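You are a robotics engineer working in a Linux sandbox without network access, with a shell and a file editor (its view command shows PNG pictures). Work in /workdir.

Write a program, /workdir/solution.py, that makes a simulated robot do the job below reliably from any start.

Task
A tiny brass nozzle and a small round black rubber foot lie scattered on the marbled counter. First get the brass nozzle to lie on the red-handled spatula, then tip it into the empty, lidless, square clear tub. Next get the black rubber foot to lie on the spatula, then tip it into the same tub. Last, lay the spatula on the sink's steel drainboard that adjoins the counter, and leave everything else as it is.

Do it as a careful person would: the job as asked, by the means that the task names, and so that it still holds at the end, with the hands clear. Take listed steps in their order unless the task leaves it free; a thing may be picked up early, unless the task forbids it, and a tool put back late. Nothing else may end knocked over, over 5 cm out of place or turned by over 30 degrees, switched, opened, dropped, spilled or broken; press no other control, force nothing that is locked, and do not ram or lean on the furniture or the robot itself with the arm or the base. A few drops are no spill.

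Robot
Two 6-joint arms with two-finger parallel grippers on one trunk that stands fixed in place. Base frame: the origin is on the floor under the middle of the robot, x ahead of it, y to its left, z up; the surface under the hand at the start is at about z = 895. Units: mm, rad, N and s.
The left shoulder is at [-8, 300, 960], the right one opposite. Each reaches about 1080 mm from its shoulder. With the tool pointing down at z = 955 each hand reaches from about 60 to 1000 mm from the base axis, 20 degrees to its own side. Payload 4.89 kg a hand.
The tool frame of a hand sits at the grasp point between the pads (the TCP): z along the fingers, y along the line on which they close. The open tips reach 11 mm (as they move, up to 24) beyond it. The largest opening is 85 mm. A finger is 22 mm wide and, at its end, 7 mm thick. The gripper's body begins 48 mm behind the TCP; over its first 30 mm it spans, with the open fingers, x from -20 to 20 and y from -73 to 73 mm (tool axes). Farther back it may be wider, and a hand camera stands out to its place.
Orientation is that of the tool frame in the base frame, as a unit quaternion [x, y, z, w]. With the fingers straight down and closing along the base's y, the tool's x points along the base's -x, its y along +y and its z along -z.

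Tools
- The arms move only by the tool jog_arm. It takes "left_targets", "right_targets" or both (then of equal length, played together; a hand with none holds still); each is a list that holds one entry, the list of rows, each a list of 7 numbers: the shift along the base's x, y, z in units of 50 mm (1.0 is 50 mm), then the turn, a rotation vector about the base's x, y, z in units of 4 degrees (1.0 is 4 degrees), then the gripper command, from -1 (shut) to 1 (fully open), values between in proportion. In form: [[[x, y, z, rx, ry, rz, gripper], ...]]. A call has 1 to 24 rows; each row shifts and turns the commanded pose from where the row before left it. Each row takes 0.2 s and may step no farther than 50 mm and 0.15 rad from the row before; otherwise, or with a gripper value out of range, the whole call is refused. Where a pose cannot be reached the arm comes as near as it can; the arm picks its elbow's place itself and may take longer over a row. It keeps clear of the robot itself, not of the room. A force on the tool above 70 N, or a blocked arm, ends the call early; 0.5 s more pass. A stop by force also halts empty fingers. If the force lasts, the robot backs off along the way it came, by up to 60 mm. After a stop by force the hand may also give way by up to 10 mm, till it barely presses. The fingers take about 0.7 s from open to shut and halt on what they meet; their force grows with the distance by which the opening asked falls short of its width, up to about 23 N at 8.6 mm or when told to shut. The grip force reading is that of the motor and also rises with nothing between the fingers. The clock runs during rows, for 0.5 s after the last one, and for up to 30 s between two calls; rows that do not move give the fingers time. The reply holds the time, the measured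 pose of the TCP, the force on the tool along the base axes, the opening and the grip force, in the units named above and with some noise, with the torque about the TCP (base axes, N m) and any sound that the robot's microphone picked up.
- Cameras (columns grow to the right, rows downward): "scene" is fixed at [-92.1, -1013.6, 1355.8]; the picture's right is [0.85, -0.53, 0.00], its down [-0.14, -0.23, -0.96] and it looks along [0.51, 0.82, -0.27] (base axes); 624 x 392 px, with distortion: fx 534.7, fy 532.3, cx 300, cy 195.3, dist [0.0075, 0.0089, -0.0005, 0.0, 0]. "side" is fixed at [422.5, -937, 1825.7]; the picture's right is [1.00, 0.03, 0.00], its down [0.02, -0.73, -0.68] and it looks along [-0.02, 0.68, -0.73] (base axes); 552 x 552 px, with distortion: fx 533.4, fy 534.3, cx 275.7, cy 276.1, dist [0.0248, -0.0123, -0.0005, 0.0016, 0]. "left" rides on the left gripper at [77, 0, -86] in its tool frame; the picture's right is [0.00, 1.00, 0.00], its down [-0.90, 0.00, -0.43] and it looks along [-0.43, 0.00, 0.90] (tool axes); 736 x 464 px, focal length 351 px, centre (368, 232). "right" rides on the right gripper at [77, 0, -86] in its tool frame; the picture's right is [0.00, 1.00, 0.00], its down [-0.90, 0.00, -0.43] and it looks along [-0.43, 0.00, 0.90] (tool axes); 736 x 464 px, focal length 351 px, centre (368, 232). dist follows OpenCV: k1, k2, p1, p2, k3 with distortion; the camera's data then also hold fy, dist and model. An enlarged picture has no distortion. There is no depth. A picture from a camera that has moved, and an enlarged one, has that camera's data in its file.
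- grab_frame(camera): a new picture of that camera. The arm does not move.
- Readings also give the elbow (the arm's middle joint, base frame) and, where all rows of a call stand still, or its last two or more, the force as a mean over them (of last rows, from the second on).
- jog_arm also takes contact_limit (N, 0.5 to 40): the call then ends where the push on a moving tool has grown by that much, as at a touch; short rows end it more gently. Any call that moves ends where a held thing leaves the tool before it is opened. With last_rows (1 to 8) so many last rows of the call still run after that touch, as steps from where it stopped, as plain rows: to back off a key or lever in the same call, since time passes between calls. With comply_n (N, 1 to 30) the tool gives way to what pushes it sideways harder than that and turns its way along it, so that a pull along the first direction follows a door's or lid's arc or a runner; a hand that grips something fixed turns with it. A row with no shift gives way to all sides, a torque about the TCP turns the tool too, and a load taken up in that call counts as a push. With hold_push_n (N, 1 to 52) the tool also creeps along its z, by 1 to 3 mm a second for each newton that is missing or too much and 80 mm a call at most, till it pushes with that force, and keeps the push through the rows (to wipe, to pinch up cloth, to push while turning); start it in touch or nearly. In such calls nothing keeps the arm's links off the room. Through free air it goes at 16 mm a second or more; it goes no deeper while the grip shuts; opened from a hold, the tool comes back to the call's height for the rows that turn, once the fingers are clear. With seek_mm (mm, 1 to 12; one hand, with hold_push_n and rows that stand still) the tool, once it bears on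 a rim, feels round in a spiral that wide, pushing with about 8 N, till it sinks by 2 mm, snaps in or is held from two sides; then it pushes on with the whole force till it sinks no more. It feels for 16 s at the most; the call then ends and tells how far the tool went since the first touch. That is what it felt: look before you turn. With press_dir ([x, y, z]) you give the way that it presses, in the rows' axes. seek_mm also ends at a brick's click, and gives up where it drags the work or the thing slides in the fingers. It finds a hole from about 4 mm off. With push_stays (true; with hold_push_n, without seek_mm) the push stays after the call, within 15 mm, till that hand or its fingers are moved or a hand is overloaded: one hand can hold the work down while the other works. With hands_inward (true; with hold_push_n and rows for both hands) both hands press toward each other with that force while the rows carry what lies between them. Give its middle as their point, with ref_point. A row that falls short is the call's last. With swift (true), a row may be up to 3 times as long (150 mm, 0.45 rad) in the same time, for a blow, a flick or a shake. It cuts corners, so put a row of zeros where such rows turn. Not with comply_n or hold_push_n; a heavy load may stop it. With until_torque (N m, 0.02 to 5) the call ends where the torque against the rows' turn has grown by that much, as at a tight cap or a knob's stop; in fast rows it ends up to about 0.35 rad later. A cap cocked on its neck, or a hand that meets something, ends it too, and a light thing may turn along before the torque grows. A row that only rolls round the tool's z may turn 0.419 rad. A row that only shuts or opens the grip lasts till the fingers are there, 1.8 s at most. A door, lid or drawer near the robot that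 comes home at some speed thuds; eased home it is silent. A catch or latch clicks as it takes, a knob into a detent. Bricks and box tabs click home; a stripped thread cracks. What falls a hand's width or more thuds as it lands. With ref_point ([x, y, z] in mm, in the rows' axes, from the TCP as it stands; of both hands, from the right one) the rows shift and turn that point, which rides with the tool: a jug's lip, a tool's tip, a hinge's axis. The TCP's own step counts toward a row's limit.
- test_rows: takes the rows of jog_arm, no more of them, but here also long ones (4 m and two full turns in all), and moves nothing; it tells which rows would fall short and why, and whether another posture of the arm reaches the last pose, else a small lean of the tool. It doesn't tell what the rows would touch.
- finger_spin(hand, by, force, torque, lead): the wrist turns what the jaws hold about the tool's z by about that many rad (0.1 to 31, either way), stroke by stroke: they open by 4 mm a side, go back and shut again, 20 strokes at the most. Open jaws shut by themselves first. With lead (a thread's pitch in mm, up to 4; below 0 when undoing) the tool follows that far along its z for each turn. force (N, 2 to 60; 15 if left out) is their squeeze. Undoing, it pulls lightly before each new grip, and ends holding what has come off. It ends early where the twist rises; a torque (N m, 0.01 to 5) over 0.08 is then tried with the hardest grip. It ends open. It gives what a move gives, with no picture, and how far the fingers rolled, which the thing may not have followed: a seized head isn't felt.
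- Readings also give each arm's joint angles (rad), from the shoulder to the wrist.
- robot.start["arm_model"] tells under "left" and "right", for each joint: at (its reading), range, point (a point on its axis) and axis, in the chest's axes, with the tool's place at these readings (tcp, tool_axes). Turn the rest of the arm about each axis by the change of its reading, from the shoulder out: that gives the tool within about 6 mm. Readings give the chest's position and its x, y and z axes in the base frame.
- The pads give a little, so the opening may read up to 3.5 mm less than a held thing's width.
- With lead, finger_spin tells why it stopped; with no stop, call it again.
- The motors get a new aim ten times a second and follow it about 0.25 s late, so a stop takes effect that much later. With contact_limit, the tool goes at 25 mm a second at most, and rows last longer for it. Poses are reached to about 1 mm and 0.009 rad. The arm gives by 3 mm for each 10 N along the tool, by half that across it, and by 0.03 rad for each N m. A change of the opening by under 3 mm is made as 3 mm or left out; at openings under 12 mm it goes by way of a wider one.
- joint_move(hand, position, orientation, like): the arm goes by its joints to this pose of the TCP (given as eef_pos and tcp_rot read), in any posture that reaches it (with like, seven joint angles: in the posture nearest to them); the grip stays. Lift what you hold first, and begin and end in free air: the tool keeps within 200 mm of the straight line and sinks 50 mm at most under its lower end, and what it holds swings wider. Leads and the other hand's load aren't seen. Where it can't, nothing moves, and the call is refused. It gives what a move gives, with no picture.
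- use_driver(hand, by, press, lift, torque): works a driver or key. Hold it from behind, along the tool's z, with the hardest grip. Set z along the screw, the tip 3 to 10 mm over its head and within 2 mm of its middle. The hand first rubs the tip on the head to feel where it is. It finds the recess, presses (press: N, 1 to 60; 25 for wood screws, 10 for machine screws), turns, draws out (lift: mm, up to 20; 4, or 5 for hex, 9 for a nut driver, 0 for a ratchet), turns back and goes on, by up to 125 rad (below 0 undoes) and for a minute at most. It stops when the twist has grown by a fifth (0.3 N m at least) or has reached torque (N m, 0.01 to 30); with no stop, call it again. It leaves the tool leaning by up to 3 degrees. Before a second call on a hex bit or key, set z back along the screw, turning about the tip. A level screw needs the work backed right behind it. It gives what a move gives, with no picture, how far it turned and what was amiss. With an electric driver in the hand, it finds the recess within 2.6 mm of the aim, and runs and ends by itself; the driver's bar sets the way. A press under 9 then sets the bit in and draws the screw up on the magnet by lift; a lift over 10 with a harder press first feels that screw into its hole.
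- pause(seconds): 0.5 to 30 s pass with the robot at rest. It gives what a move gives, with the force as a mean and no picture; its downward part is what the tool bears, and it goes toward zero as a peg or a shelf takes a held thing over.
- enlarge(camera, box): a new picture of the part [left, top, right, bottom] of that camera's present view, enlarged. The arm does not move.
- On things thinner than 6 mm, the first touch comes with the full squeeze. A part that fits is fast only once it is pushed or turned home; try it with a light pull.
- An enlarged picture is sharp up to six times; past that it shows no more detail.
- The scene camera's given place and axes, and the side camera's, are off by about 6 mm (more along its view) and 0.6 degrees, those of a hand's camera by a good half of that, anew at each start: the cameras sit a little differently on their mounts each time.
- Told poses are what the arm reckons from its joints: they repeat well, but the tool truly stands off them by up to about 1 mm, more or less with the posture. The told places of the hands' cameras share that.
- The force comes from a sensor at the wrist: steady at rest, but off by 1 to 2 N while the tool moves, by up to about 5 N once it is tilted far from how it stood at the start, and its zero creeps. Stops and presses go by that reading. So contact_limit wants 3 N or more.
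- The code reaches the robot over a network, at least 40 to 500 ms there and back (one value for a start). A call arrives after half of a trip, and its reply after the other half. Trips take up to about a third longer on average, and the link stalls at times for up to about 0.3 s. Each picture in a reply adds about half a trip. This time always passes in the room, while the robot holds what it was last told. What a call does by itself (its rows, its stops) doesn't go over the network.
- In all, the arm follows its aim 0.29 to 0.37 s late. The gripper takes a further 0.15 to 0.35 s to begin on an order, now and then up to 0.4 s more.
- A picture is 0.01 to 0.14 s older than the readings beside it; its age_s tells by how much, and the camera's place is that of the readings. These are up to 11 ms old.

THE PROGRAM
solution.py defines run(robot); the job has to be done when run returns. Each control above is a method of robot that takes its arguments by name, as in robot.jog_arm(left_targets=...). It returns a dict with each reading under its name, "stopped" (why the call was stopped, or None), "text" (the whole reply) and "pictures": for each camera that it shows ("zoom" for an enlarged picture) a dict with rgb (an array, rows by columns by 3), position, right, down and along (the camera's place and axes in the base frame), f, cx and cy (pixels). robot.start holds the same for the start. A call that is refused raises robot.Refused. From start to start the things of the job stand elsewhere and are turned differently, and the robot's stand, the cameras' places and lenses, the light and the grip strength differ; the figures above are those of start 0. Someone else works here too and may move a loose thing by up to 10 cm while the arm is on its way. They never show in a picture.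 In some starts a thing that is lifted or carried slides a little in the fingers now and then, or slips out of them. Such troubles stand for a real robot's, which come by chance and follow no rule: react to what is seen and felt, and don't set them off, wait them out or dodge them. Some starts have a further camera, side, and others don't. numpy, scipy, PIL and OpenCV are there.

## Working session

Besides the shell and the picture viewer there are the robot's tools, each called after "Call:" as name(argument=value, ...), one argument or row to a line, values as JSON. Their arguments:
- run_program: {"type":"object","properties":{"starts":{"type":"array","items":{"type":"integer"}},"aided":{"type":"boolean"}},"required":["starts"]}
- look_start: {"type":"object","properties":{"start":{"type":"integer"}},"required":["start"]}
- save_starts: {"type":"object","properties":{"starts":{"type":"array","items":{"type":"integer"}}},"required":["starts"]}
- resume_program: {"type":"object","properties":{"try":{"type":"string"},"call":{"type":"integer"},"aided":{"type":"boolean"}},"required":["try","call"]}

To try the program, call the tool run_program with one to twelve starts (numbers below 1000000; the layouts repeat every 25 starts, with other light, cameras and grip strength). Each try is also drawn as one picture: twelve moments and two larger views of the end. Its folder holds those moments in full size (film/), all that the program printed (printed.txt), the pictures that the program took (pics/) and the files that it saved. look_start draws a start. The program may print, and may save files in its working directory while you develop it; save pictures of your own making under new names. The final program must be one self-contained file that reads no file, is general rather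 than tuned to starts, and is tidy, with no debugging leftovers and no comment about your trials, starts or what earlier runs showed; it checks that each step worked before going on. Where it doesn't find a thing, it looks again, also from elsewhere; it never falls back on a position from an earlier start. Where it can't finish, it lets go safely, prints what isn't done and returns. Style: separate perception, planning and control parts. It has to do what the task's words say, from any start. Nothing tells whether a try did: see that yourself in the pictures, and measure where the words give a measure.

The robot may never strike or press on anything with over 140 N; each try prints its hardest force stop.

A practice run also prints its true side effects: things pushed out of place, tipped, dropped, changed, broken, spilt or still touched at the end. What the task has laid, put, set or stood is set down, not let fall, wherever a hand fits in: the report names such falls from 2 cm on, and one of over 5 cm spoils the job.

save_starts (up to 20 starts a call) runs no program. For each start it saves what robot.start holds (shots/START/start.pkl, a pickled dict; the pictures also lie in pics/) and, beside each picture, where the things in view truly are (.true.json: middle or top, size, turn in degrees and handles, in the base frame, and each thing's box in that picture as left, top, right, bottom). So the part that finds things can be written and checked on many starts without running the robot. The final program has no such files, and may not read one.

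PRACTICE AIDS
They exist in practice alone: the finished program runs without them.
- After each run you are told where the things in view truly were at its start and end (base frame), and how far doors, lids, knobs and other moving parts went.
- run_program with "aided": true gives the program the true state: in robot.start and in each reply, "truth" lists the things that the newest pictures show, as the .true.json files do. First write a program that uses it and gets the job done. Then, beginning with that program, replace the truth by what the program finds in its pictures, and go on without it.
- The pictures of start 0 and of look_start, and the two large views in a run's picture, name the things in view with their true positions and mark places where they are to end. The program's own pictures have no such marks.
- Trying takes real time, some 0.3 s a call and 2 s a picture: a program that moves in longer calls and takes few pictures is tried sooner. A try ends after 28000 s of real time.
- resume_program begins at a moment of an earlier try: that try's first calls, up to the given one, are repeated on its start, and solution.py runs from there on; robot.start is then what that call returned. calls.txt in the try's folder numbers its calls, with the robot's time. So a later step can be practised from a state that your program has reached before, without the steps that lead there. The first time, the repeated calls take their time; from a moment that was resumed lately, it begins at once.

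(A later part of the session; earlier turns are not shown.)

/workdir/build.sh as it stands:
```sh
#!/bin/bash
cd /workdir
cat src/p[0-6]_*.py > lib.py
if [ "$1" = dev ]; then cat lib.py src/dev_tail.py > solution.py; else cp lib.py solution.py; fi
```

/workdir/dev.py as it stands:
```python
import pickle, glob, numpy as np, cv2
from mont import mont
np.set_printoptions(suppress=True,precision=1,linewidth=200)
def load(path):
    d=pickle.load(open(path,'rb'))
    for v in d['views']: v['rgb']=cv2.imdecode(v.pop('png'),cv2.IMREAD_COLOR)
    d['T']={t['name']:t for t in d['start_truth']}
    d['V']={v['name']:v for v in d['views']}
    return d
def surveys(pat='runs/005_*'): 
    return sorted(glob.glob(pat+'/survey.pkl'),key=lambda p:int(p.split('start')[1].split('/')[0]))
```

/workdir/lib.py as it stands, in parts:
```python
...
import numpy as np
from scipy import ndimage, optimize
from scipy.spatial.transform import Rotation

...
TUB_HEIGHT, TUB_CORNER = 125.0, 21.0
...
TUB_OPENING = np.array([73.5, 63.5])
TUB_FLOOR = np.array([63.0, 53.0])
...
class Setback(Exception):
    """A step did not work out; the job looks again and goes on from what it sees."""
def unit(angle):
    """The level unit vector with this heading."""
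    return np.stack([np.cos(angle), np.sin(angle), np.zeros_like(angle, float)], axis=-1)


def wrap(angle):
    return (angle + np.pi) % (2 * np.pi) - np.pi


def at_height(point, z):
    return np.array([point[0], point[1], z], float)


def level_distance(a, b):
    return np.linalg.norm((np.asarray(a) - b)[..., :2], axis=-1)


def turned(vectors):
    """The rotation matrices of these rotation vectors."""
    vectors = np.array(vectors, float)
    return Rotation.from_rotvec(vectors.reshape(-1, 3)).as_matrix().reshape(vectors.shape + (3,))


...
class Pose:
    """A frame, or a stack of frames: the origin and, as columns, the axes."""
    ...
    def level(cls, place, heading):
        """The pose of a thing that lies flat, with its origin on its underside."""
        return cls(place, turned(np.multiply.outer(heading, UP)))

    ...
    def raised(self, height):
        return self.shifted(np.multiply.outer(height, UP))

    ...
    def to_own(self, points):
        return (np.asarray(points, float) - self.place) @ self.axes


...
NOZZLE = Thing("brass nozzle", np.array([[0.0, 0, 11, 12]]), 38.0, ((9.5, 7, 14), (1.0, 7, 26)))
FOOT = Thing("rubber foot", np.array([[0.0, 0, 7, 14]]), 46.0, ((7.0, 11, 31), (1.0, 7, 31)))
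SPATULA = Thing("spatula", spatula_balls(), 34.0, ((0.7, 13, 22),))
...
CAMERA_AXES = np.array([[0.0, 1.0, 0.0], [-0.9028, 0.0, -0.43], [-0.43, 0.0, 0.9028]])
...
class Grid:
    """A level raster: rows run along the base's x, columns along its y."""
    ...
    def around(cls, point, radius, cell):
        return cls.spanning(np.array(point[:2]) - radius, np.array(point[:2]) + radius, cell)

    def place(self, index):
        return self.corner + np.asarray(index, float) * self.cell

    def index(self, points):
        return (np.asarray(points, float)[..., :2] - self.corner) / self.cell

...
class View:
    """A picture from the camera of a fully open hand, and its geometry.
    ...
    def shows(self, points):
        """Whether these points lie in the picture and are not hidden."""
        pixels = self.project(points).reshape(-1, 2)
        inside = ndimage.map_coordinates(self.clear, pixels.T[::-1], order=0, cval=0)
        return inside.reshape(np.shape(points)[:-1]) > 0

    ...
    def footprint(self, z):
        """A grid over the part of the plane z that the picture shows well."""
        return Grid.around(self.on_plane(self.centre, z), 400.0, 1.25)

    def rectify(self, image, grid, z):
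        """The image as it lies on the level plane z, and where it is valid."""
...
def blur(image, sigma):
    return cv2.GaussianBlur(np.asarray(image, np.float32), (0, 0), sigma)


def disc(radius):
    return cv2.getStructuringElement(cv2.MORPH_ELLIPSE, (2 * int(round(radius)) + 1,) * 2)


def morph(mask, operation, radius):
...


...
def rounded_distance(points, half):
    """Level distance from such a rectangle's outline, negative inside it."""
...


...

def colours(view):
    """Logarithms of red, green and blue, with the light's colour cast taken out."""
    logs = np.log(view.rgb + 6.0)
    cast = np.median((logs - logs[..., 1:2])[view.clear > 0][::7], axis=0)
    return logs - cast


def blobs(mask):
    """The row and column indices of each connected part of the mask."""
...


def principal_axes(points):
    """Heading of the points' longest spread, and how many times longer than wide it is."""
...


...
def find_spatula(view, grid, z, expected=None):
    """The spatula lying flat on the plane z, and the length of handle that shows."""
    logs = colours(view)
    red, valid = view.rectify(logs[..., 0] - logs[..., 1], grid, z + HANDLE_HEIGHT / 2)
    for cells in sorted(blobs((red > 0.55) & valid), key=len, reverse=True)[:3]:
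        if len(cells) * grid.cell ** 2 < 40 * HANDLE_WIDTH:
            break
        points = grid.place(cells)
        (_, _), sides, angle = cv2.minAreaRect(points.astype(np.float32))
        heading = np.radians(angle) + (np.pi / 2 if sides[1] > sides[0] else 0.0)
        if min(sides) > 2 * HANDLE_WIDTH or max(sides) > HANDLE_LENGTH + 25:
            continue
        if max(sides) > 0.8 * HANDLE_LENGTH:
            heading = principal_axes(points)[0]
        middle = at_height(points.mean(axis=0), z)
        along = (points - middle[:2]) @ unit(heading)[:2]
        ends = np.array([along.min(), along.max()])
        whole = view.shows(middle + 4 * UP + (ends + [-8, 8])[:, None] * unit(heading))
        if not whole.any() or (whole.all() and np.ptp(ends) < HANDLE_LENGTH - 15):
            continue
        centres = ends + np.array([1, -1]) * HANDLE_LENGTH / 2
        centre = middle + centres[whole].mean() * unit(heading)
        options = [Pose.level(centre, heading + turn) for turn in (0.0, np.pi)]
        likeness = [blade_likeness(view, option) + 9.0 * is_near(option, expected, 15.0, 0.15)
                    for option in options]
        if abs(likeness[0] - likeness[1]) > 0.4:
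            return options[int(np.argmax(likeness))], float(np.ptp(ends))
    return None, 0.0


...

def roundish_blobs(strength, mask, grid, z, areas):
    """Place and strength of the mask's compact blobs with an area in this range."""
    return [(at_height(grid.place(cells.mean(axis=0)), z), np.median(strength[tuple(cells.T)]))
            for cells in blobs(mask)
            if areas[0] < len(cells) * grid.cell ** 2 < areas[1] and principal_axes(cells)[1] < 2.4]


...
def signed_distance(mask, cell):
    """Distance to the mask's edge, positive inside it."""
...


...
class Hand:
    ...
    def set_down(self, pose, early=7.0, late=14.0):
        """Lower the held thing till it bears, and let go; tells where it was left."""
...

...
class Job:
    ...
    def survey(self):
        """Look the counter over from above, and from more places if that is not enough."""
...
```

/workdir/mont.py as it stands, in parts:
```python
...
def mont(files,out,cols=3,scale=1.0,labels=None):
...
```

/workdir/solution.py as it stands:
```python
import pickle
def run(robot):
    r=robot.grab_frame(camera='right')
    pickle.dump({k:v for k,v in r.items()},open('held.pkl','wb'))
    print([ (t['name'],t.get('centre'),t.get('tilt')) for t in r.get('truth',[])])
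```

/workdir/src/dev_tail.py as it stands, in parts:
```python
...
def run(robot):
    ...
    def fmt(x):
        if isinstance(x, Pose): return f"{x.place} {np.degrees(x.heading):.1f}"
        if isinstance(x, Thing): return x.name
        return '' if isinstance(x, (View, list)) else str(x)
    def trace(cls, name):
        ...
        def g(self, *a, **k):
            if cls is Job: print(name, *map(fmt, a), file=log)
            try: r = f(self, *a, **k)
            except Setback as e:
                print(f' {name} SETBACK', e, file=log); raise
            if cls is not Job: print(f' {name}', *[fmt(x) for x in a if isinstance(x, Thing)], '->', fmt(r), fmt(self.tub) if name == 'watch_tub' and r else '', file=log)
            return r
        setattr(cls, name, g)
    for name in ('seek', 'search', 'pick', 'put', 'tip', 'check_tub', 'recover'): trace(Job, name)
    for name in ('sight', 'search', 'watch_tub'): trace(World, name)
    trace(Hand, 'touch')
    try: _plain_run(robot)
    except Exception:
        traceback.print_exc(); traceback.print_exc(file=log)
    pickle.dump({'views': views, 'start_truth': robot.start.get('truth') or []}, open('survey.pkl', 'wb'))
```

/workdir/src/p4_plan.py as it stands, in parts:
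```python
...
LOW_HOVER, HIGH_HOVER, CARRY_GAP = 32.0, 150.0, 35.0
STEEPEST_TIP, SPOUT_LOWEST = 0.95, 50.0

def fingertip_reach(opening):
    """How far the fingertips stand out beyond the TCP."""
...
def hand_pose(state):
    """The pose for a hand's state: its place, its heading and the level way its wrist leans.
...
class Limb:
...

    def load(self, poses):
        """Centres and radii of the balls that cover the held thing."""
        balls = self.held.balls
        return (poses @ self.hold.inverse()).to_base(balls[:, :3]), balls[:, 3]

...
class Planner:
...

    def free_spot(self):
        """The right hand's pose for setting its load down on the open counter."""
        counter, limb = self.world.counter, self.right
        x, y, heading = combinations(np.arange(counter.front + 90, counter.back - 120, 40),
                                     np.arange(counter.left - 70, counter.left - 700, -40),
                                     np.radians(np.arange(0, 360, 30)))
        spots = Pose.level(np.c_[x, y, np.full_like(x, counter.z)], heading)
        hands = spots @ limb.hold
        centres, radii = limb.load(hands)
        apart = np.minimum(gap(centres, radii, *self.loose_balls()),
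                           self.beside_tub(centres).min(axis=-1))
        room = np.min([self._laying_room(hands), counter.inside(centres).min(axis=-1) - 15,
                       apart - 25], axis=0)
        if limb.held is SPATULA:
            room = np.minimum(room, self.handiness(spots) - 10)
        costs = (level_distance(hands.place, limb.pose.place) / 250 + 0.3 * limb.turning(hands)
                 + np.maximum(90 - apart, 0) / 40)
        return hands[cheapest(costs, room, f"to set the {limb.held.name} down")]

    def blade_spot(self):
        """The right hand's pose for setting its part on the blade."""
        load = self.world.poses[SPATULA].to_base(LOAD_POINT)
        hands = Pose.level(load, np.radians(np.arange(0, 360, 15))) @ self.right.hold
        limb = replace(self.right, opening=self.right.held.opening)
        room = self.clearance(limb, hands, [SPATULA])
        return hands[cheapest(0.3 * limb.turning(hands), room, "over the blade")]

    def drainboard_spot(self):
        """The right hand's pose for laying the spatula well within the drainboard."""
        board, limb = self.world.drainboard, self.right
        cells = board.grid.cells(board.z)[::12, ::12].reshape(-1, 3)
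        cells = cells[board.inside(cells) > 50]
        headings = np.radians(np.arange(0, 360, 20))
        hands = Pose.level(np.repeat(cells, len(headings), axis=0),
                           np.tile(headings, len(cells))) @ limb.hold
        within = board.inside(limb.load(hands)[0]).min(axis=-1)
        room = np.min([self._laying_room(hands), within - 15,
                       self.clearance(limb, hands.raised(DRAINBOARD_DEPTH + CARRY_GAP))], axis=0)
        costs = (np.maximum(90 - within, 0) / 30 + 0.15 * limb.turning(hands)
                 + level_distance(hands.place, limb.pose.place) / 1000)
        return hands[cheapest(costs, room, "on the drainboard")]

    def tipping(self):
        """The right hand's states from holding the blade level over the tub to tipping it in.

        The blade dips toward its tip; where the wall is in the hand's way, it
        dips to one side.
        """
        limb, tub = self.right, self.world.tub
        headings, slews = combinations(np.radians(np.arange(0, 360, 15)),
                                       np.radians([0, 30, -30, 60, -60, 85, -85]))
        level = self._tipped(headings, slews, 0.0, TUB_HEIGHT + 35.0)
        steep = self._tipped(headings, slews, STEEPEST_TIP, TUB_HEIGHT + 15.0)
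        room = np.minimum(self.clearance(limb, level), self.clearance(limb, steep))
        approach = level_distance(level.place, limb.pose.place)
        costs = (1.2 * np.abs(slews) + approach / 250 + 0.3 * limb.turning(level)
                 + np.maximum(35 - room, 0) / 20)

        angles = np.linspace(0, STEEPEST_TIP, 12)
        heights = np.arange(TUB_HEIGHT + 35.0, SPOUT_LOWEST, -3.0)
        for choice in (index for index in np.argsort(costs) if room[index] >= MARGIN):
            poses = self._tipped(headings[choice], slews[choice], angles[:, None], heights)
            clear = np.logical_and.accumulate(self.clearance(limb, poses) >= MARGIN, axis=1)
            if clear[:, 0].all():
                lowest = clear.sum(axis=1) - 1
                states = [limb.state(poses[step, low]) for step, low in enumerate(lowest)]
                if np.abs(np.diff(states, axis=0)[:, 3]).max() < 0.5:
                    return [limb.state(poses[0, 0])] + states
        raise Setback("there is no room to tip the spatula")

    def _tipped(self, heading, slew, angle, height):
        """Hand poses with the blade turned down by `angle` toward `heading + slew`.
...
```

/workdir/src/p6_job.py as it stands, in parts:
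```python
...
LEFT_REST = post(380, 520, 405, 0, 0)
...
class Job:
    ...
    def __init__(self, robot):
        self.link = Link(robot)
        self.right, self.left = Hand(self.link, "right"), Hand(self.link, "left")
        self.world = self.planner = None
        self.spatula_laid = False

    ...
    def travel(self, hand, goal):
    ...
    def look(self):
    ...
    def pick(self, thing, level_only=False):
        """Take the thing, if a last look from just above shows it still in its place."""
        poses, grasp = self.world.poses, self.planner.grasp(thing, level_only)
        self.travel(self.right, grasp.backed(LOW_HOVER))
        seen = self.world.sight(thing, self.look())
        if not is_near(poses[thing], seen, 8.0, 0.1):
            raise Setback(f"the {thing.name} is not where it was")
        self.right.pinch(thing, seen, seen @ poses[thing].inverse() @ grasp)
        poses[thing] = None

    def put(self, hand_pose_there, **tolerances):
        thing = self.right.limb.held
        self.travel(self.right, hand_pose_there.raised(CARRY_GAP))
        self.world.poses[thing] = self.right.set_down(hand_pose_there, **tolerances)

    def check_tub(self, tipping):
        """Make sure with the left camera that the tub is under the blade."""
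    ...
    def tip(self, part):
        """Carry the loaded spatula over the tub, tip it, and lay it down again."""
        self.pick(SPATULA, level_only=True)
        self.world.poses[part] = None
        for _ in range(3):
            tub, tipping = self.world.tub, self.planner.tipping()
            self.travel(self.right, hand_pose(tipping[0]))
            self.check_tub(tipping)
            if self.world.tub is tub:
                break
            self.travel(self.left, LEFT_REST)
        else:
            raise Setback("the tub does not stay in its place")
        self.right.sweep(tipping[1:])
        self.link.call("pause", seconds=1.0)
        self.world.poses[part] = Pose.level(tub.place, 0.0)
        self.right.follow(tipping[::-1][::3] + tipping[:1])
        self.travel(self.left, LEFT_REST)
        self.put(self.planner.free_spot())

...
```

Call:
resume_program(
  try="009_start13",
  call=98,
  aided=true,
)

```text
start 13: the program ran to its end; ended at 185 s after 1 calls; force stops 0; side effects: rubber spatula is still touched; picture: runs/010_start13/film.png
truly, at the start (base frame, mm): spray jet middle [348.0, -83.0, 906.0], turned -46.0 degrees; rubber spatula middle [316.0, -198.0, 899.0], turned 15.0 degrees; small clear tub middle [613.0, -171.0, 957.0], turned -56.0 degrees; rubber foot middle [463.0, -105.0, 902.0], turned -38.0 degrees; clean side drainboard top [530.0, 442.0, 872.0], turned 180.0 degrees
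truly, at the end (base frame, mm): spray jet middle [602.0, -195.0, 1041.0], turned 147.0 degrees; rubber spatula middle [556.0, -268.0, 1045.0], turned 60.0 degrees; small clear tub middle [613.0, -172.0, 957.0], turned -56.0 degrees; rubber foot middle [463.0, -105.0, 902.0], turned -38.0 degrees; clean side drainboard top [530.0, 442.0, 872.0], turned 180.0 degrees; capped wall faucet cold handle middle [794.0, -337.0, 1305.0], turned to 0.0 degrees (shut 0.0, open 90.0); capped wall faucet hot handle middle [794.0, -104.0, 1305.0], turned to 0.0 degrees (shut 0.0, open 90.0)
truly, parts that move: capped wall faucet cold handle turns from 0 (shut) to 90 (open) degrees: 0 at the start, 0 to 0 on the way, 0 at the end; capped wall faucet hot handle turns from 0 (shut) to 90 (open) degrees: 0 at the start, 0 to 0 on the way, 0 at the end
[('spray jet', [605.0, -197.0, 1042.0], 94), ('rubber spatula', [556.0, -268.0, 1045.0], 10), ('small clear tub', [613.0, -172.0, 957.0], 0), ('rubber foot', [463.0, -105.0, 902.0], 0), ('clean side drainboard', None, None), ('capped wall faucet cold handle', [794.0, -337.0, 1305.0], None), ('capped wall faucet hot handle', [794.0, -104.0, 1305.0], None)]
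```

Call:
resume_program(
  try="009_start13",
  call=97,
  aided=true,
)

```text
start 13: the program ran to its end; ended at 180 s after 1 calls; force stops 0; side effects: rubber spatula is still touched; picture: runs/011_start13/film.png
truly, at the start (base frame, mm): spray jet middle [348.0, -83.0, 906.0], turned -46.0 degrees; rubber spatula middle [316.0, -198.0, 899.0], turned 15.0 degrees; small clear tub middle [613.0, -171.0, 957.0], turned -56.0 degrees; rubber foot middle [463.0, -105.0, 902.0], turned -38.0 degrees; clean side drainboard top [530.0, 442.0, 872.0], turned 180.0 degrees
truly, at the end (base frame, mm): spray jet middle [363.0, -21.0, 911.0], turned 139.0 degrees; rubber spatula middle [319.0, -93.0, 900.0], turned 60.0 degrees; small clear tub middle [613.0, -171.0, 957.0], turned -56.0 degrees; rubber foot middle [463.0, -105.0, 902.0], turned -38.0 degrees; clean side drainboard top [530.0, 442.0, 872.0], turned 180.0 degrees
truly, parts that move: capped wall faucet cold handle turns from 0 (shut) to 90 (open) degrees: 0 at the start, 0 to 0 on the way, 0 at the end; capped wall faucet hot handle turns from 0 (shut) to 90 (open) degrees: 0 at the start, 0 to 0 on the way, 0 at the end
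[('spray jet', [363.0, -21.0, 911.0], 103), ('rubber spatula', [319.0, -93.0, 900.0], 0), ('small clear tub', [613.0, -171.0, 957.0], 0), ('rubber foot', [463.0, -105.0, 902.0], 0), ('clean side drainboard', None, None)]
```

```bash
cd /workdir && ./build.sh dev && python3 - <<'E'
from dev import *
a=[pickle.load(open(f'runs/{r}_start13/held.pkl','rb')) for r in ('011','010')]
mont([x['pictures']['right']['rgb'] for x in a],'tmp/a.png',2,1,['level','tilt 10'])
print(a[0].keys())
E
```

```text
dict_keys(['stopped', 'text', 'taken', 'truth', 'pictures'])
```

View /workdir/tmp/a.png

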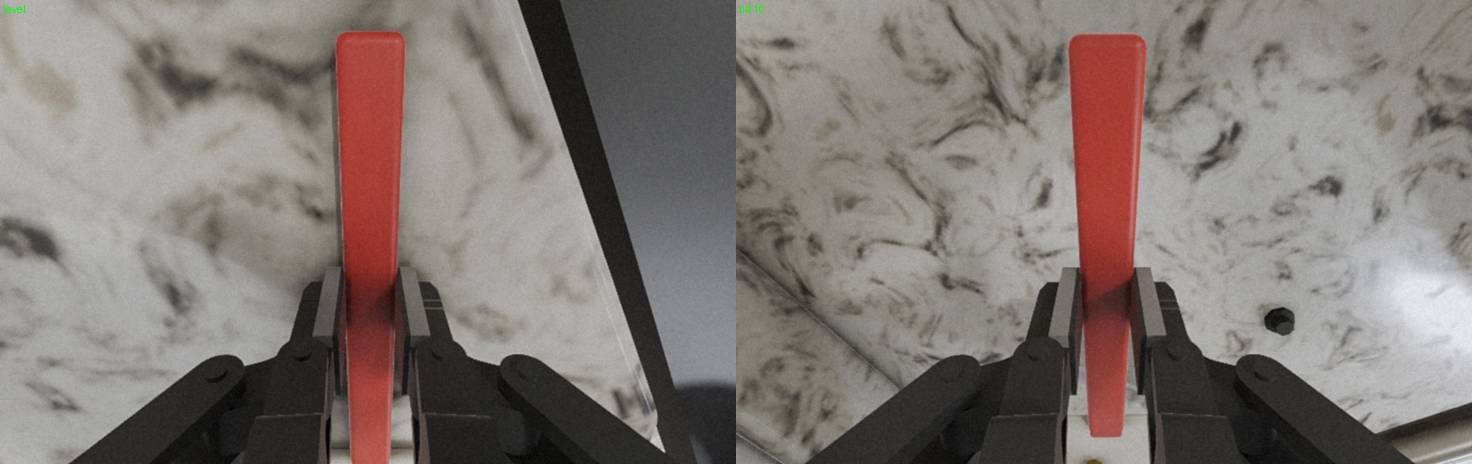

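```bash
cd /workdir && cat > t_foot.py <<'E'
import sys
from dev import *
from lib import *
def cands(view,grid,z):
    shade, valid = view.rectify(np.log(view.rgb.max(axis=2) + 6.0), grid, z + 5.0)
    white = blur(cv2.dilate(blur(shade, 3 / grid.cell), disc(24 / grid.cell)), 8 / grid.cell)
    dark = white - shade
    mask = morph((dark > 0.8) & valid, cv2.MORPH_OPEN, 4 / grid.cell)
    big = morph((dark > 0.8) & valid, cv2.MORPH_OPEN, 7 / grid.cell)
    out=[]
    for c in blobs(mask):
        A=len(c)*grid.cell**2
        if not 150<A<1300: continue
        m=np.zeros(grid.shape,bool); m[tuple(c.T)]=True
        lo=np.maximum(c.min(0)-12,0); hi=c.max(0)+13; sl=(slice(lo[0],hi[0]),slice(lo[1],hi[1])); m=m[sl]; s=shade[sl]
        sd=signed_distance(m,grid.cell)
        inner=s[sd>1.5]; ring=s[(sd<-2)&(sd>-6)]
        out.append((at_height(grid.place(c.mean(0)),z),A,principal_axes(c)[1],np.median(dark[tuple(c.T)]),np.percentile(ring,25)-np.median(inner),np.median(ring)-np.percentile(inner,80),np.percentile(inner,80)-np.percentile(inner,20),big[tuple(c.T)].sum()*grid.cell**2))
    return out
rows=[]
for path in surveys('runs/00[789]_*'):
    d=load(path); seen=set()
    mount=[v['mount'] for v in d['views'] if v['hand']=='right'][-1]
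    for v in d['views']:
        key=tuple((v['tcp'][0]/20).round())+tuple(v['truth'].get('F',[0])[:3])
        if v['hand']!='right' or key in seen or 'F' not in v['truth']: continue
        seen.add(key)
        view=View(v,'right',v['tcp'][1],mount); F=v['truth']['F']; T=v['truth']['T']; tub=Pose.level(at_height(T,895),np.radians(T[3]))
        for c in cands(view,view.footprint(895.),895.):
            p=c[0]
            if not (225<p[0]<820 and -650<p[1]<100): continue
            rows.append((int(path.split('/')[1][:3]),int(path.split('start')[1].split('/')[0]),v['name'],level_distance(p,F[:3])<15,rounded_distance(tub.to_own(p),TUB_FLOOR)<0,F[4],level_distance(p,view.origin),view.origin[2],*p[:2],*c[1:]))
np.save('tmp/foot.npy',np.array(rows,float))
E
time python3 t_foot.py; python3 - <<'E'
import numpy as np, matplotlib; matplotlib.use('Agg'); import matplotlib.pyplot as P
R=np.load('/workdir/tmp/foot.npy'); t=R[:,3]>0; print(len(R),t.sum())
names=['A','elong','dark','c25','c50_80','spread','big']
f,a=P.subplots(1,3,figsize=(18,6))
for ax,(i,j) in zip(a,[(2,3),(0,3),(4,5)]):
    ax.scatter(R[~t,10+i],R[~t,10+j],s=6,c='k'); e=(R[:,5]>70)&(R[:,5]<110)
    ax.scatter(R[t&~e,10+i],R[t&~e,10+j],s=6,c='g'); ax.scatter(R[t&e,10+i],R[t&e,10+j],s=16,c='r'); ax.set_xlabel(names[i]); ax.set_ylabel(names[j])
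P.tight_layout(); P.savefig('/workdir/tmp/a.png',dpi=75)
E
```

```text
real	0m53.146s
user	0m54.345s
sys	0m0.892s
Traceback (most recent call last):
  File "<stdin>", line 1, in <module>
ModuleNotFoundError: No module named 'matplotlib'
```

```bash
cd /workdir && cat > sc.py <<'E'
import numpy as np, cv2
def scatter(sets,xl,yl,size=520):
    al=np.vstack([s for s,_ in sets if len(s)]); lo,hi=al.min(0),al.max(0); im=np.full((size,size,3),255,np.uint8)
    for s,c in sets:
        for p in s:
            q=(p-lo)/(hi-lo)*(size-70); cv2.circle(im,(int(q[0])+50,size-30-int(q[1])),2,c,-1)
    for k in np.linspace(0,1,5):
        v=lo+k*(hi-lo); cv2.putText(im,f'{v[0]:.3g}',(int(35+k*(size-75)),size-8),0,.4,(0,0,0)); cv2.putText(im,f'{v[1]:.3g}',(2,int(size-30-k*(size-70))),0,.4,(0,0,0))
    cv2.putText(im,f'{yl} vs {xl}',(60,15),0,.5,(0,0,0)); return im
E
python3 - <<'E'
import numpy as np
from sc import *; from mont import mont
R=np.load('/workdir/tmp/foot.npy'); t=R[:,3]>0; print(len(R),t.sum())
names=['A','elong','dark','c25','c50_80','spread','big']; e=(R[:,5]>70)&(R[:,5]<110); F=R[:,10:]
mont([scatter([(F[~t][:,[i,j]],(0,0,0)),(F[t&~e][:,[i,j]],(0,170,0)),(F[t&e][:,[i,j]],(255,0,0))],names[i],names[j]) for i,j in [(2,3),(0,3),(4,5)]],'tmp/a.png',3,1,['']*3)
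E
```

```text
735 334
```

View /workdir/tmp/a.png

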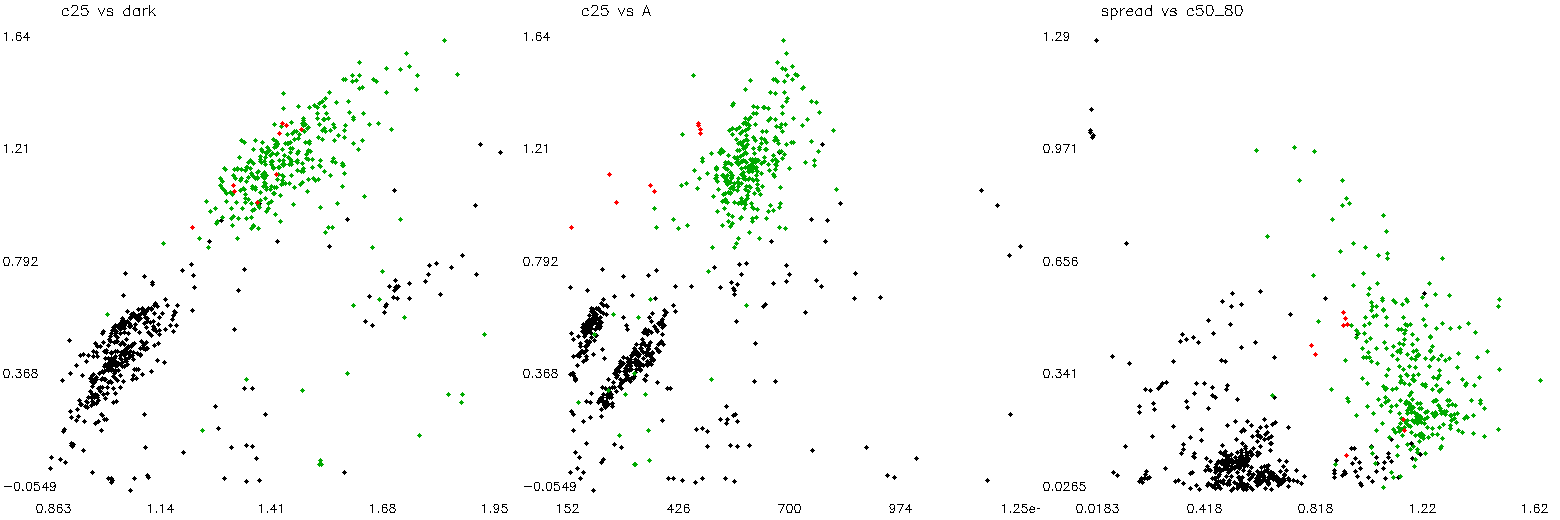

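```bash
cd /workdir && python3 - <<'E'
from dev import *
from lib import *
R=np.load('tmp/foot.npy'); t=R[:,3]>0; F=R[:,10:]
ims=[];labs=[]; D={}
for sel,tag in (((~t)&((F[:,3]>0.7)|(F[:,4]>0.8)),'F'),(t&((F[:,3]<0.85)|(F[:,4]<0.8)),'T')):
    rr=R[sel]; print(tag,len(rr))
    for r in rr[np.linspace(0,len(rr)-1,24).astype(int)]:
        k=(int(r[0]),int(r[1]))
        if k not in D: D={k:load(f'runs/{k[0]:03d}_start{k[1]}/survey.pkl')}
        d=D[k]; v=d['V'][int(r[2])]; view=View(v,'right',v['tcp'][1],[x['mount'] for x in d['views'] if x['hand']=='right'][-1])
        im,_=view.rectify(v['rgb'],Grid.around(r[8:10],45,0.5),900.)
        ims.append(im); labs.append(f"{tag}{k[1]}#{int(r[2])} A{r[10]:.0f} {r[13]:.2f} {r[14]:.2f} d{r[6]:.0f}")
mont(ims,'tmp/a.png',8,1,labs)
E
```

```text
F 45
T 19
```

View /workdir/tmp/a.png

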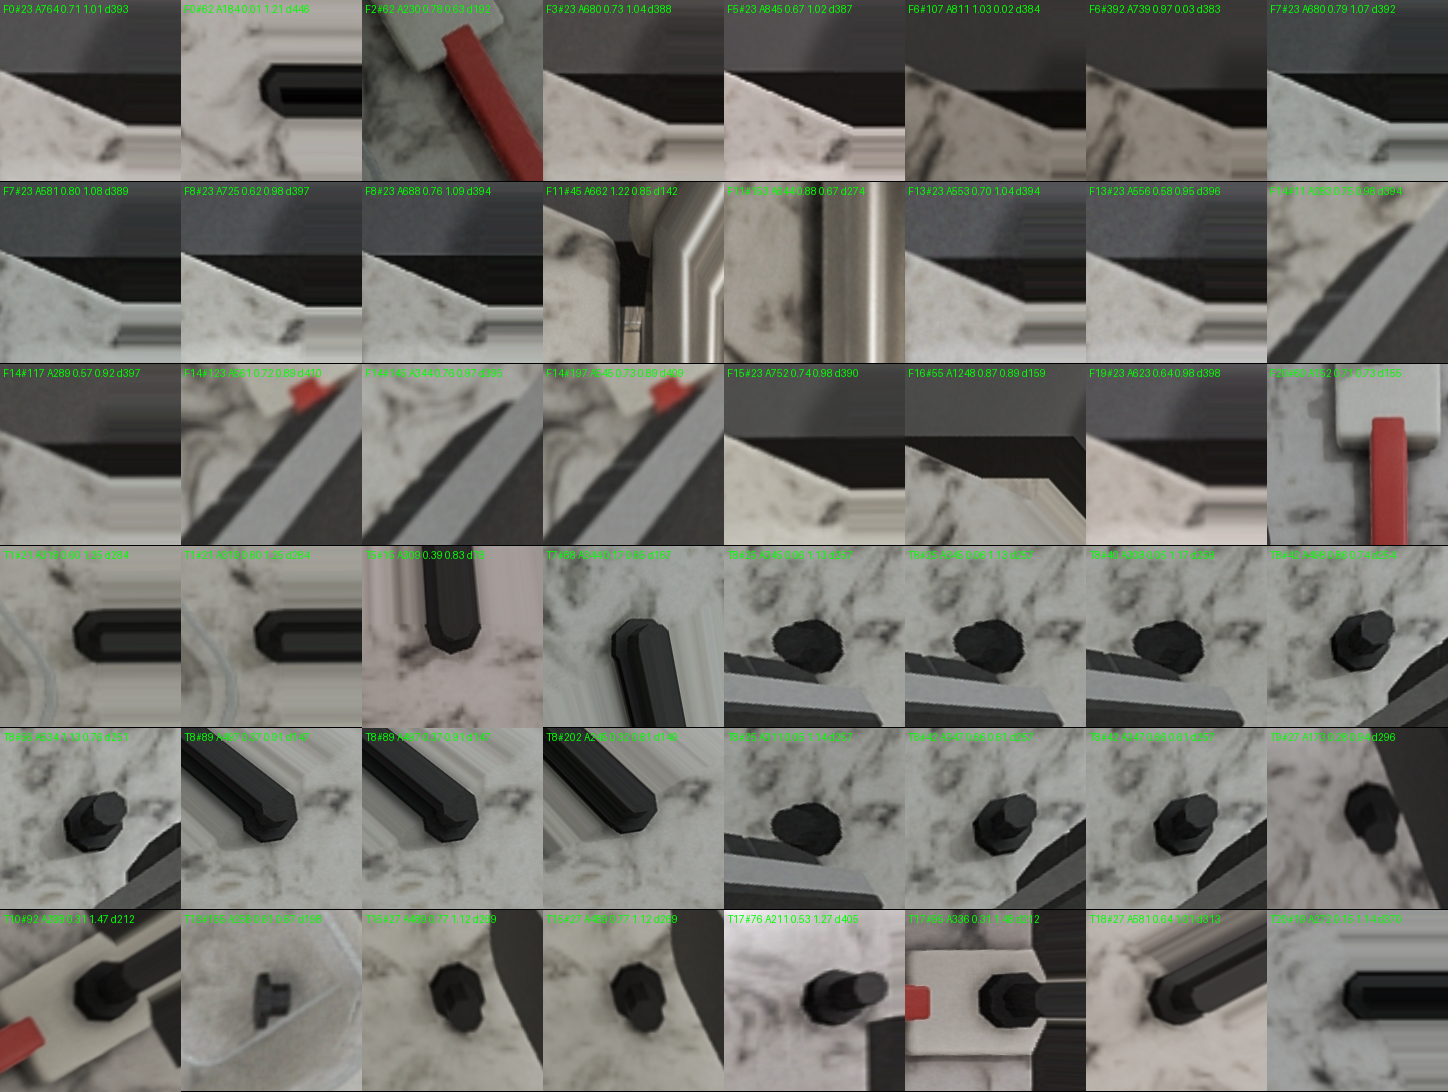

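```bash
cd /workdir && python3 - <<'E'
def sub(p,a,b):
    s=open(p).read(); assert s.count(a)==1,(p,a,s.count(a)); open(p,'w').write(s.replace(a,b))
p='src/p2_find.py'; s=open(p).read()
s=s[:s.index('def roundish_blobs')]+'''def handle_slope(view, hand):
    """The angle of the held handle about the line on which the fingers close, or None.

    It points to the row of the picture at which its width would vanish.
    """
    logs = colours(view)
    red = max(blobs(logs[..., 0] - logs[..., 1] > RED), key=len, default=np.zeros((0, 2), int))
    widths = np.bincount(red[:, 0])
    rows = np.flatnonzero(widths)[20:-20]
    if len(rows) < 120:
        return None
    line = stats.siegelslopes(widths[rows], (rows - view.centre[1]) / view.f)
    way = (line[0] * view.axes[2] - line[1] * view.axes[1]) @ hand.axes
    return np.arctan2(-way[2], way[0])


def small_blobs(mask, grid, areas):
    """The mask's compact blobs with an area in this range, each as a mask of its own."""
    for cells in blobs(mask):
        if areas[0] < len(cells) * grid.cell ** 2 < areas[1] and principal_axes(cells)[1] < 2.4:
            blob = np.zeros(mask.shape, bool)
            blob[tuple(cells.T)] = True
            yield blob


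def middle_of(blob, grid, z):
    return at_height(grid.place(np.argwhere(blob).mean(axis=0)), z)


def find_nozzle(view, grid, z):
    """Small brass-coloured blobs on the plane z, and how yellow they are."""
    logs, valid = view.rectify(colours(view), grid, z + 8.0)
    yellow, red = logs[..., 1] - logs[..., 2], logs[..., 0] - logs[..., 1]
    mask = morph((yellow > 0.25) & (red > 0.04) & (red < 0.5) & valid, cv2.MORPH_CLOSE, 2 / grid.cell)
    return [(middle_of(blob, grid, z), np.median(yellow[blob]))
            for blob in small_blobs(mask, grid, (110, 700))]


def find_foot(view, grid, z):
    """Small black blobs on the plane z, and how well they stand out.

    The marble's blots are paler and have blurred edges.
    """
    shade, valid = view.rectify(np.log(view.rgb.max(axis=2) + 6.0), grid, z + 5.0)
    white = blur(cv2.dilate(blur(shade, 3 / grid.cell), disc(24 / grid.cell)), 8 / grid.cell)
    mask = morph((white - shade > 0.8) & valid, cv2.MORPH_OPEN, 3 / grid.cell)
    found = []
    for blob in small_blobs(mask, grid, (160, 1100)):
        inner, outer = (morph(blob, cv2.MORPH_DILATE, reach / grid.cell) for reach in (2, 6))
        black = np.median(shade[morph(blob, cv2.MORPH_ERODE, 1)])
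        contrast = np.median(white[blob]) + np.percentile(shade[outer & ~inner], 25) - 2 * black
        if valid[inner].all() and contrast > 1.95:
            found.append((middle_of(blob, grid, z), contrast))
    return found


PART_FINDERS = {NOZZLE: find_nozzle, FOOT: find_foot}

'''
s=s.replace("blobs((red > 0.55) & valid)","blobs((red > RED) & valid)")
s=s.replace('''def colours(view):''','''# By how much the handle's logarithm of red at least exceeds that of green.
RED = 0.55


def colours(view):''')
open(p,'w').write(s)
sub('src/p0_head.py','from scipy import ndimage, optimize\n','from scipy import ndimage, optimize, stats\n')
E
./build.sh dev; cat > t_foot2.py <<'E'
import sys
from dev import *
from lib import *
n=miss=0; errs=[]; fal=[]; ms=[]; w=[]
for path in surveys(sys.argv[1]):
    d=load(path); seen=set()
    mount=[v['mount'] for v in d['views'] if v['hand']=='right'][-1]
    for v in d['views']:
        key=tuple((v['tcp'][0]/20).round())+tuple(v['truth'].get('F',[0])[:3])
        if v['hand']!='right' or key in seen or 'F' not in v['truth']: continue
        seen.add(key)
        view=View(v,'right',v['tcp'][1],mount); F=v['truth']['F']; T=v['truth']['T']; tub=Pose.level(at_height(T,895),np.radians(T[3]))
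        c=[(p,s) for p,s in find_foot(view,view.footprint(895.),895.) if 225<p[0]<820 and -650<p[1]<100]
        good=[(p,s) for p,s in c if level_distance(p,F[:3])<18]; tag=f"{path.split('/')[1]}#{v['name']}"
        fal+=[f"{tag} {p[:2]} {s:.2f}" for p,s in c if level_distance(p,F[:3])>=18]
        ring=F[:3]+22*unit(np.arange(8)*np.pi/4)
        lines=F[:3]+(view.origin-F[:3])*np.linspace(0,1,200)[:,None]; own=tub.to_own(lines)
        hidden=((np.abs(rounded_distance(own,TUB_OPENING))<15)&(own[:,2]<130)&(own[:,2]>20)).any() and not (rounded_distance(own[own[:,2]<130],TUB_OPENING)<-3).all()
        if view.shows(ring).all() and not hidden and level_distance(view.origin,F[:3])<300:
            n+=1
            if good: w.append(good[0][1])
            else: ms.append(f"{tag} tilt{F[4]:.0f} d{level_distance(view.origin,F[:3]):.0f}")
print(n,'missed',ms,'false',fal,np.percentile(w,[0,1,5,50]).round(2).tolist())
E
python3 t_foot2.py 'runs/00[789]_*'; python3 - <<'E'
from dev import *
from lib import *
for r in ('011','010'):
    p=pickle.load(open(f'runs/{r}_start13/held.pkl','rb'))['pictures']['right']
    axes=np.array([p[k] for k in ('right','down','along')]).T@CAMERA_AXES
    m=load('runs/009_start13/survey.pkl')['V'][93]['mount']
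    print(np.degrees(handle_slope(View(p,'right',axes,m),Pose(np.zeros(3),axes))))
E
```

```text
247 missed ['009_start13#155 tilt119 d192'] false ['008_start2#21 [ 525.3 -529.9] 2.00', '008_start5#21 [ 527.7 -530.7] 1.96', '008_start11#45 [294.   71.3] 3.23', '009_start20#60 [553.1 -64.9] 1.96'] [2.02, 2.26, 2.35, 2.61]
2.1683806603282965
10.971954652300717
```

```bash
cd /workdir && python3 - <<'E'
def sub(p,a,b):
    s=open(p).read(); assert s.count(a)==1,(p,a,s.count(a)); open(p,'w').write(s.replace(a,b))
sub('src/p2_find.py','contrast > 1.95','contrast > 2.05')
sub('src/p4_plan.py','''    def load(self, poses):''','''    def pivot(self, angle):
        """Note that the held thing has turned by this angle between the fingertips."""
        pinch = np.array([0.0, 0.0, fingertip_reach(self.opening) - 4.0])
        self.hold = self.hold @ Pose(pinch, turned([0.0, -angle, 0.0])) @ Pose(-pinch, np.eye(3))

    def load(self, poses):''')
sub('src/p4_plan.py','STEEPEST_TIP, SPOUT_LOWEST = 0.95, 50.0','STEEPEST_TIP, SPOUT_HIGHEST, SPOUT_LOWEST = 0.95, TUB_HEIGHT + 45.0, 50.0')
sub('src/p4_plan.py','self._tipped(headings, slews, 0.0, TUB_HEIGHT + 35.0)','self._tipped(headings, slews, 0.0, SPOUT_HIGHEST)')
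sub('src/p4_plan.py','np.arange(TUB_HEIGHT + 35.0, SPOUT_LOWEST, -3.0)','np.arange(SPOUT_HIGHEST, SPOUT_LOWEST, -3.0)')
sub('src/p6_job.py','''        self.world = self.planner = None
''','''        self.world = self.planner = self.handle_slope = None
''')
sub('src/p6_job.py','''        poses[thing] = None

    def put(self, hand_pose_there, **tolerances):
        thing = self.right.limb.held
        self.travel(self.right, hand_pose_there.raised(CARRY_GAP))
        self.world.poses[thing] = self.right.set_down(hand_pose_there, **tolerances)
''','''        poses[thing] = self.handle_slope = None
        self.check_hold()

    def check_hold(self):
        """Follow the spatula if it has turned in the fingers; true if the hold is unchanged."""
        limb = self.right.limb
        if limb.held is not SPATULA:
            return True
        slope = handle_slope(self.right.look(self.world.mounts["right"]), limb.pose)
        if self.handle_slope is None:
            self.handle_slope = slope
        turn = 0.0 if slope is None else wrap(2 * (slope - self.handle_slope)) / 2
        if abs(turn) < 0.04:
            return True
        limb.pivot(turn)
        self.handle_slope = slope
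        return False

    def put(self, choose_spot, **tolerances):
        """Carry the held thing to the spot that the planner chooses, and set it down."""
        thing = self.right.limb.held
        for _ in range(3):
            spot = choose_spot()
            self.travel(self.right, spot.raised(CARRY_GAP))
            if self.check_hold():
                break
        self.world.poses[thing] = self.right.set_down(spot, **tolerances)
''')
sub('src/p6_job.py','''        for _ in range(3):
            tub, tipping = self.world.tub, self.planner.tipping()
            self.travel(self.right, hand_pose(tipping[0]))
            self.check_tub(tipping)
            if self.world.tub is tub:
                break
            self.travel(self.left, LEFT_REST)
        else:
            raise Setback("the tub does not stay in its place")
''','''        for _ in range(5):
            tub, tipping = self.world.tub, self.planner.tipping()
            self.travel(self.right, hand_pose(tipping[0]))
            if self.check_hold():
                self.check_tub(tipping)
                if self.world.tub is tub:
                    break
                self.travel(self.left, LEFT_REST)
        else:
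            raise Setback("the blade can't be brought over the tub")
''')
sub('src/p6_job.py','''        self.travel(self.left, LEFT_REST)
        self.put(self.planner.free_spot())
''','''        self.travel(self.left, LEFT_REST)
        self.check_hold()
        self.put(self.planner.free_spot())
''')
s=open('src/p6_job.py').read()
for n in ('free_spot','blade_spot','drainboard_spot'): s=s.replace(f'self.planner.{n}()',f'self.planner.{n}')
open('src/p6_job.py','w').write(s)
sub('src/dev_tail.py',"    trace(Hand, 'touch')\n","    trace(Hand, 'touch'); trace(Limb, 'pivot')\n")
sub('src/dev_tail.py',"*[fmt(x) for x in a if isinstance(x, Thing)], '->'","*[fmt(x) for x in a if isinstance(x, (Thing, float))], '->'")
sub('src/dev_tail.py',"        return '' if isinstance(x, (View, list)) else str(x)","        if callable(x): return x.__name__\n        return '' if isinstance(x, (View, list)) else str(x)")
E
./build.sh dev; python3 t_plan.py 2>&1 | cut -c1-250 | grep -E "FAIL|from|worst|  to|^(0|18|11) "
```

```text
0 tip h-60 end[ 27. -47.] z[149. 129. 108.  85.] L[ 569. -110. 1153.] tip h-60 end[ 27. -47.] z[149. 129. 108.  85.] L[ 569. -110. 1153.] board[540. 315.]20 3.1
11 stage[ 386. -248.]120 tip h15 end[14. 53.] z[149. 144. 142. 134.] L[ 565.  -40. 1205.] lean(rubber f [-9. -1.]) tip h15 end[14. 53.] z[149. 144. 142. 134.] L[ 565.  -40. 1205.] board[542. 254.]-0 3.4
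18 tip h45 end[-14.  53.] z[149. 138. 127. 116.] L[ 567.  240. 1203.] tip h30 end[ 0. 54.] z[149. 138. 130. 122.] L[ 667.  240. 1203.] board[516. 353.]20 2.7
```

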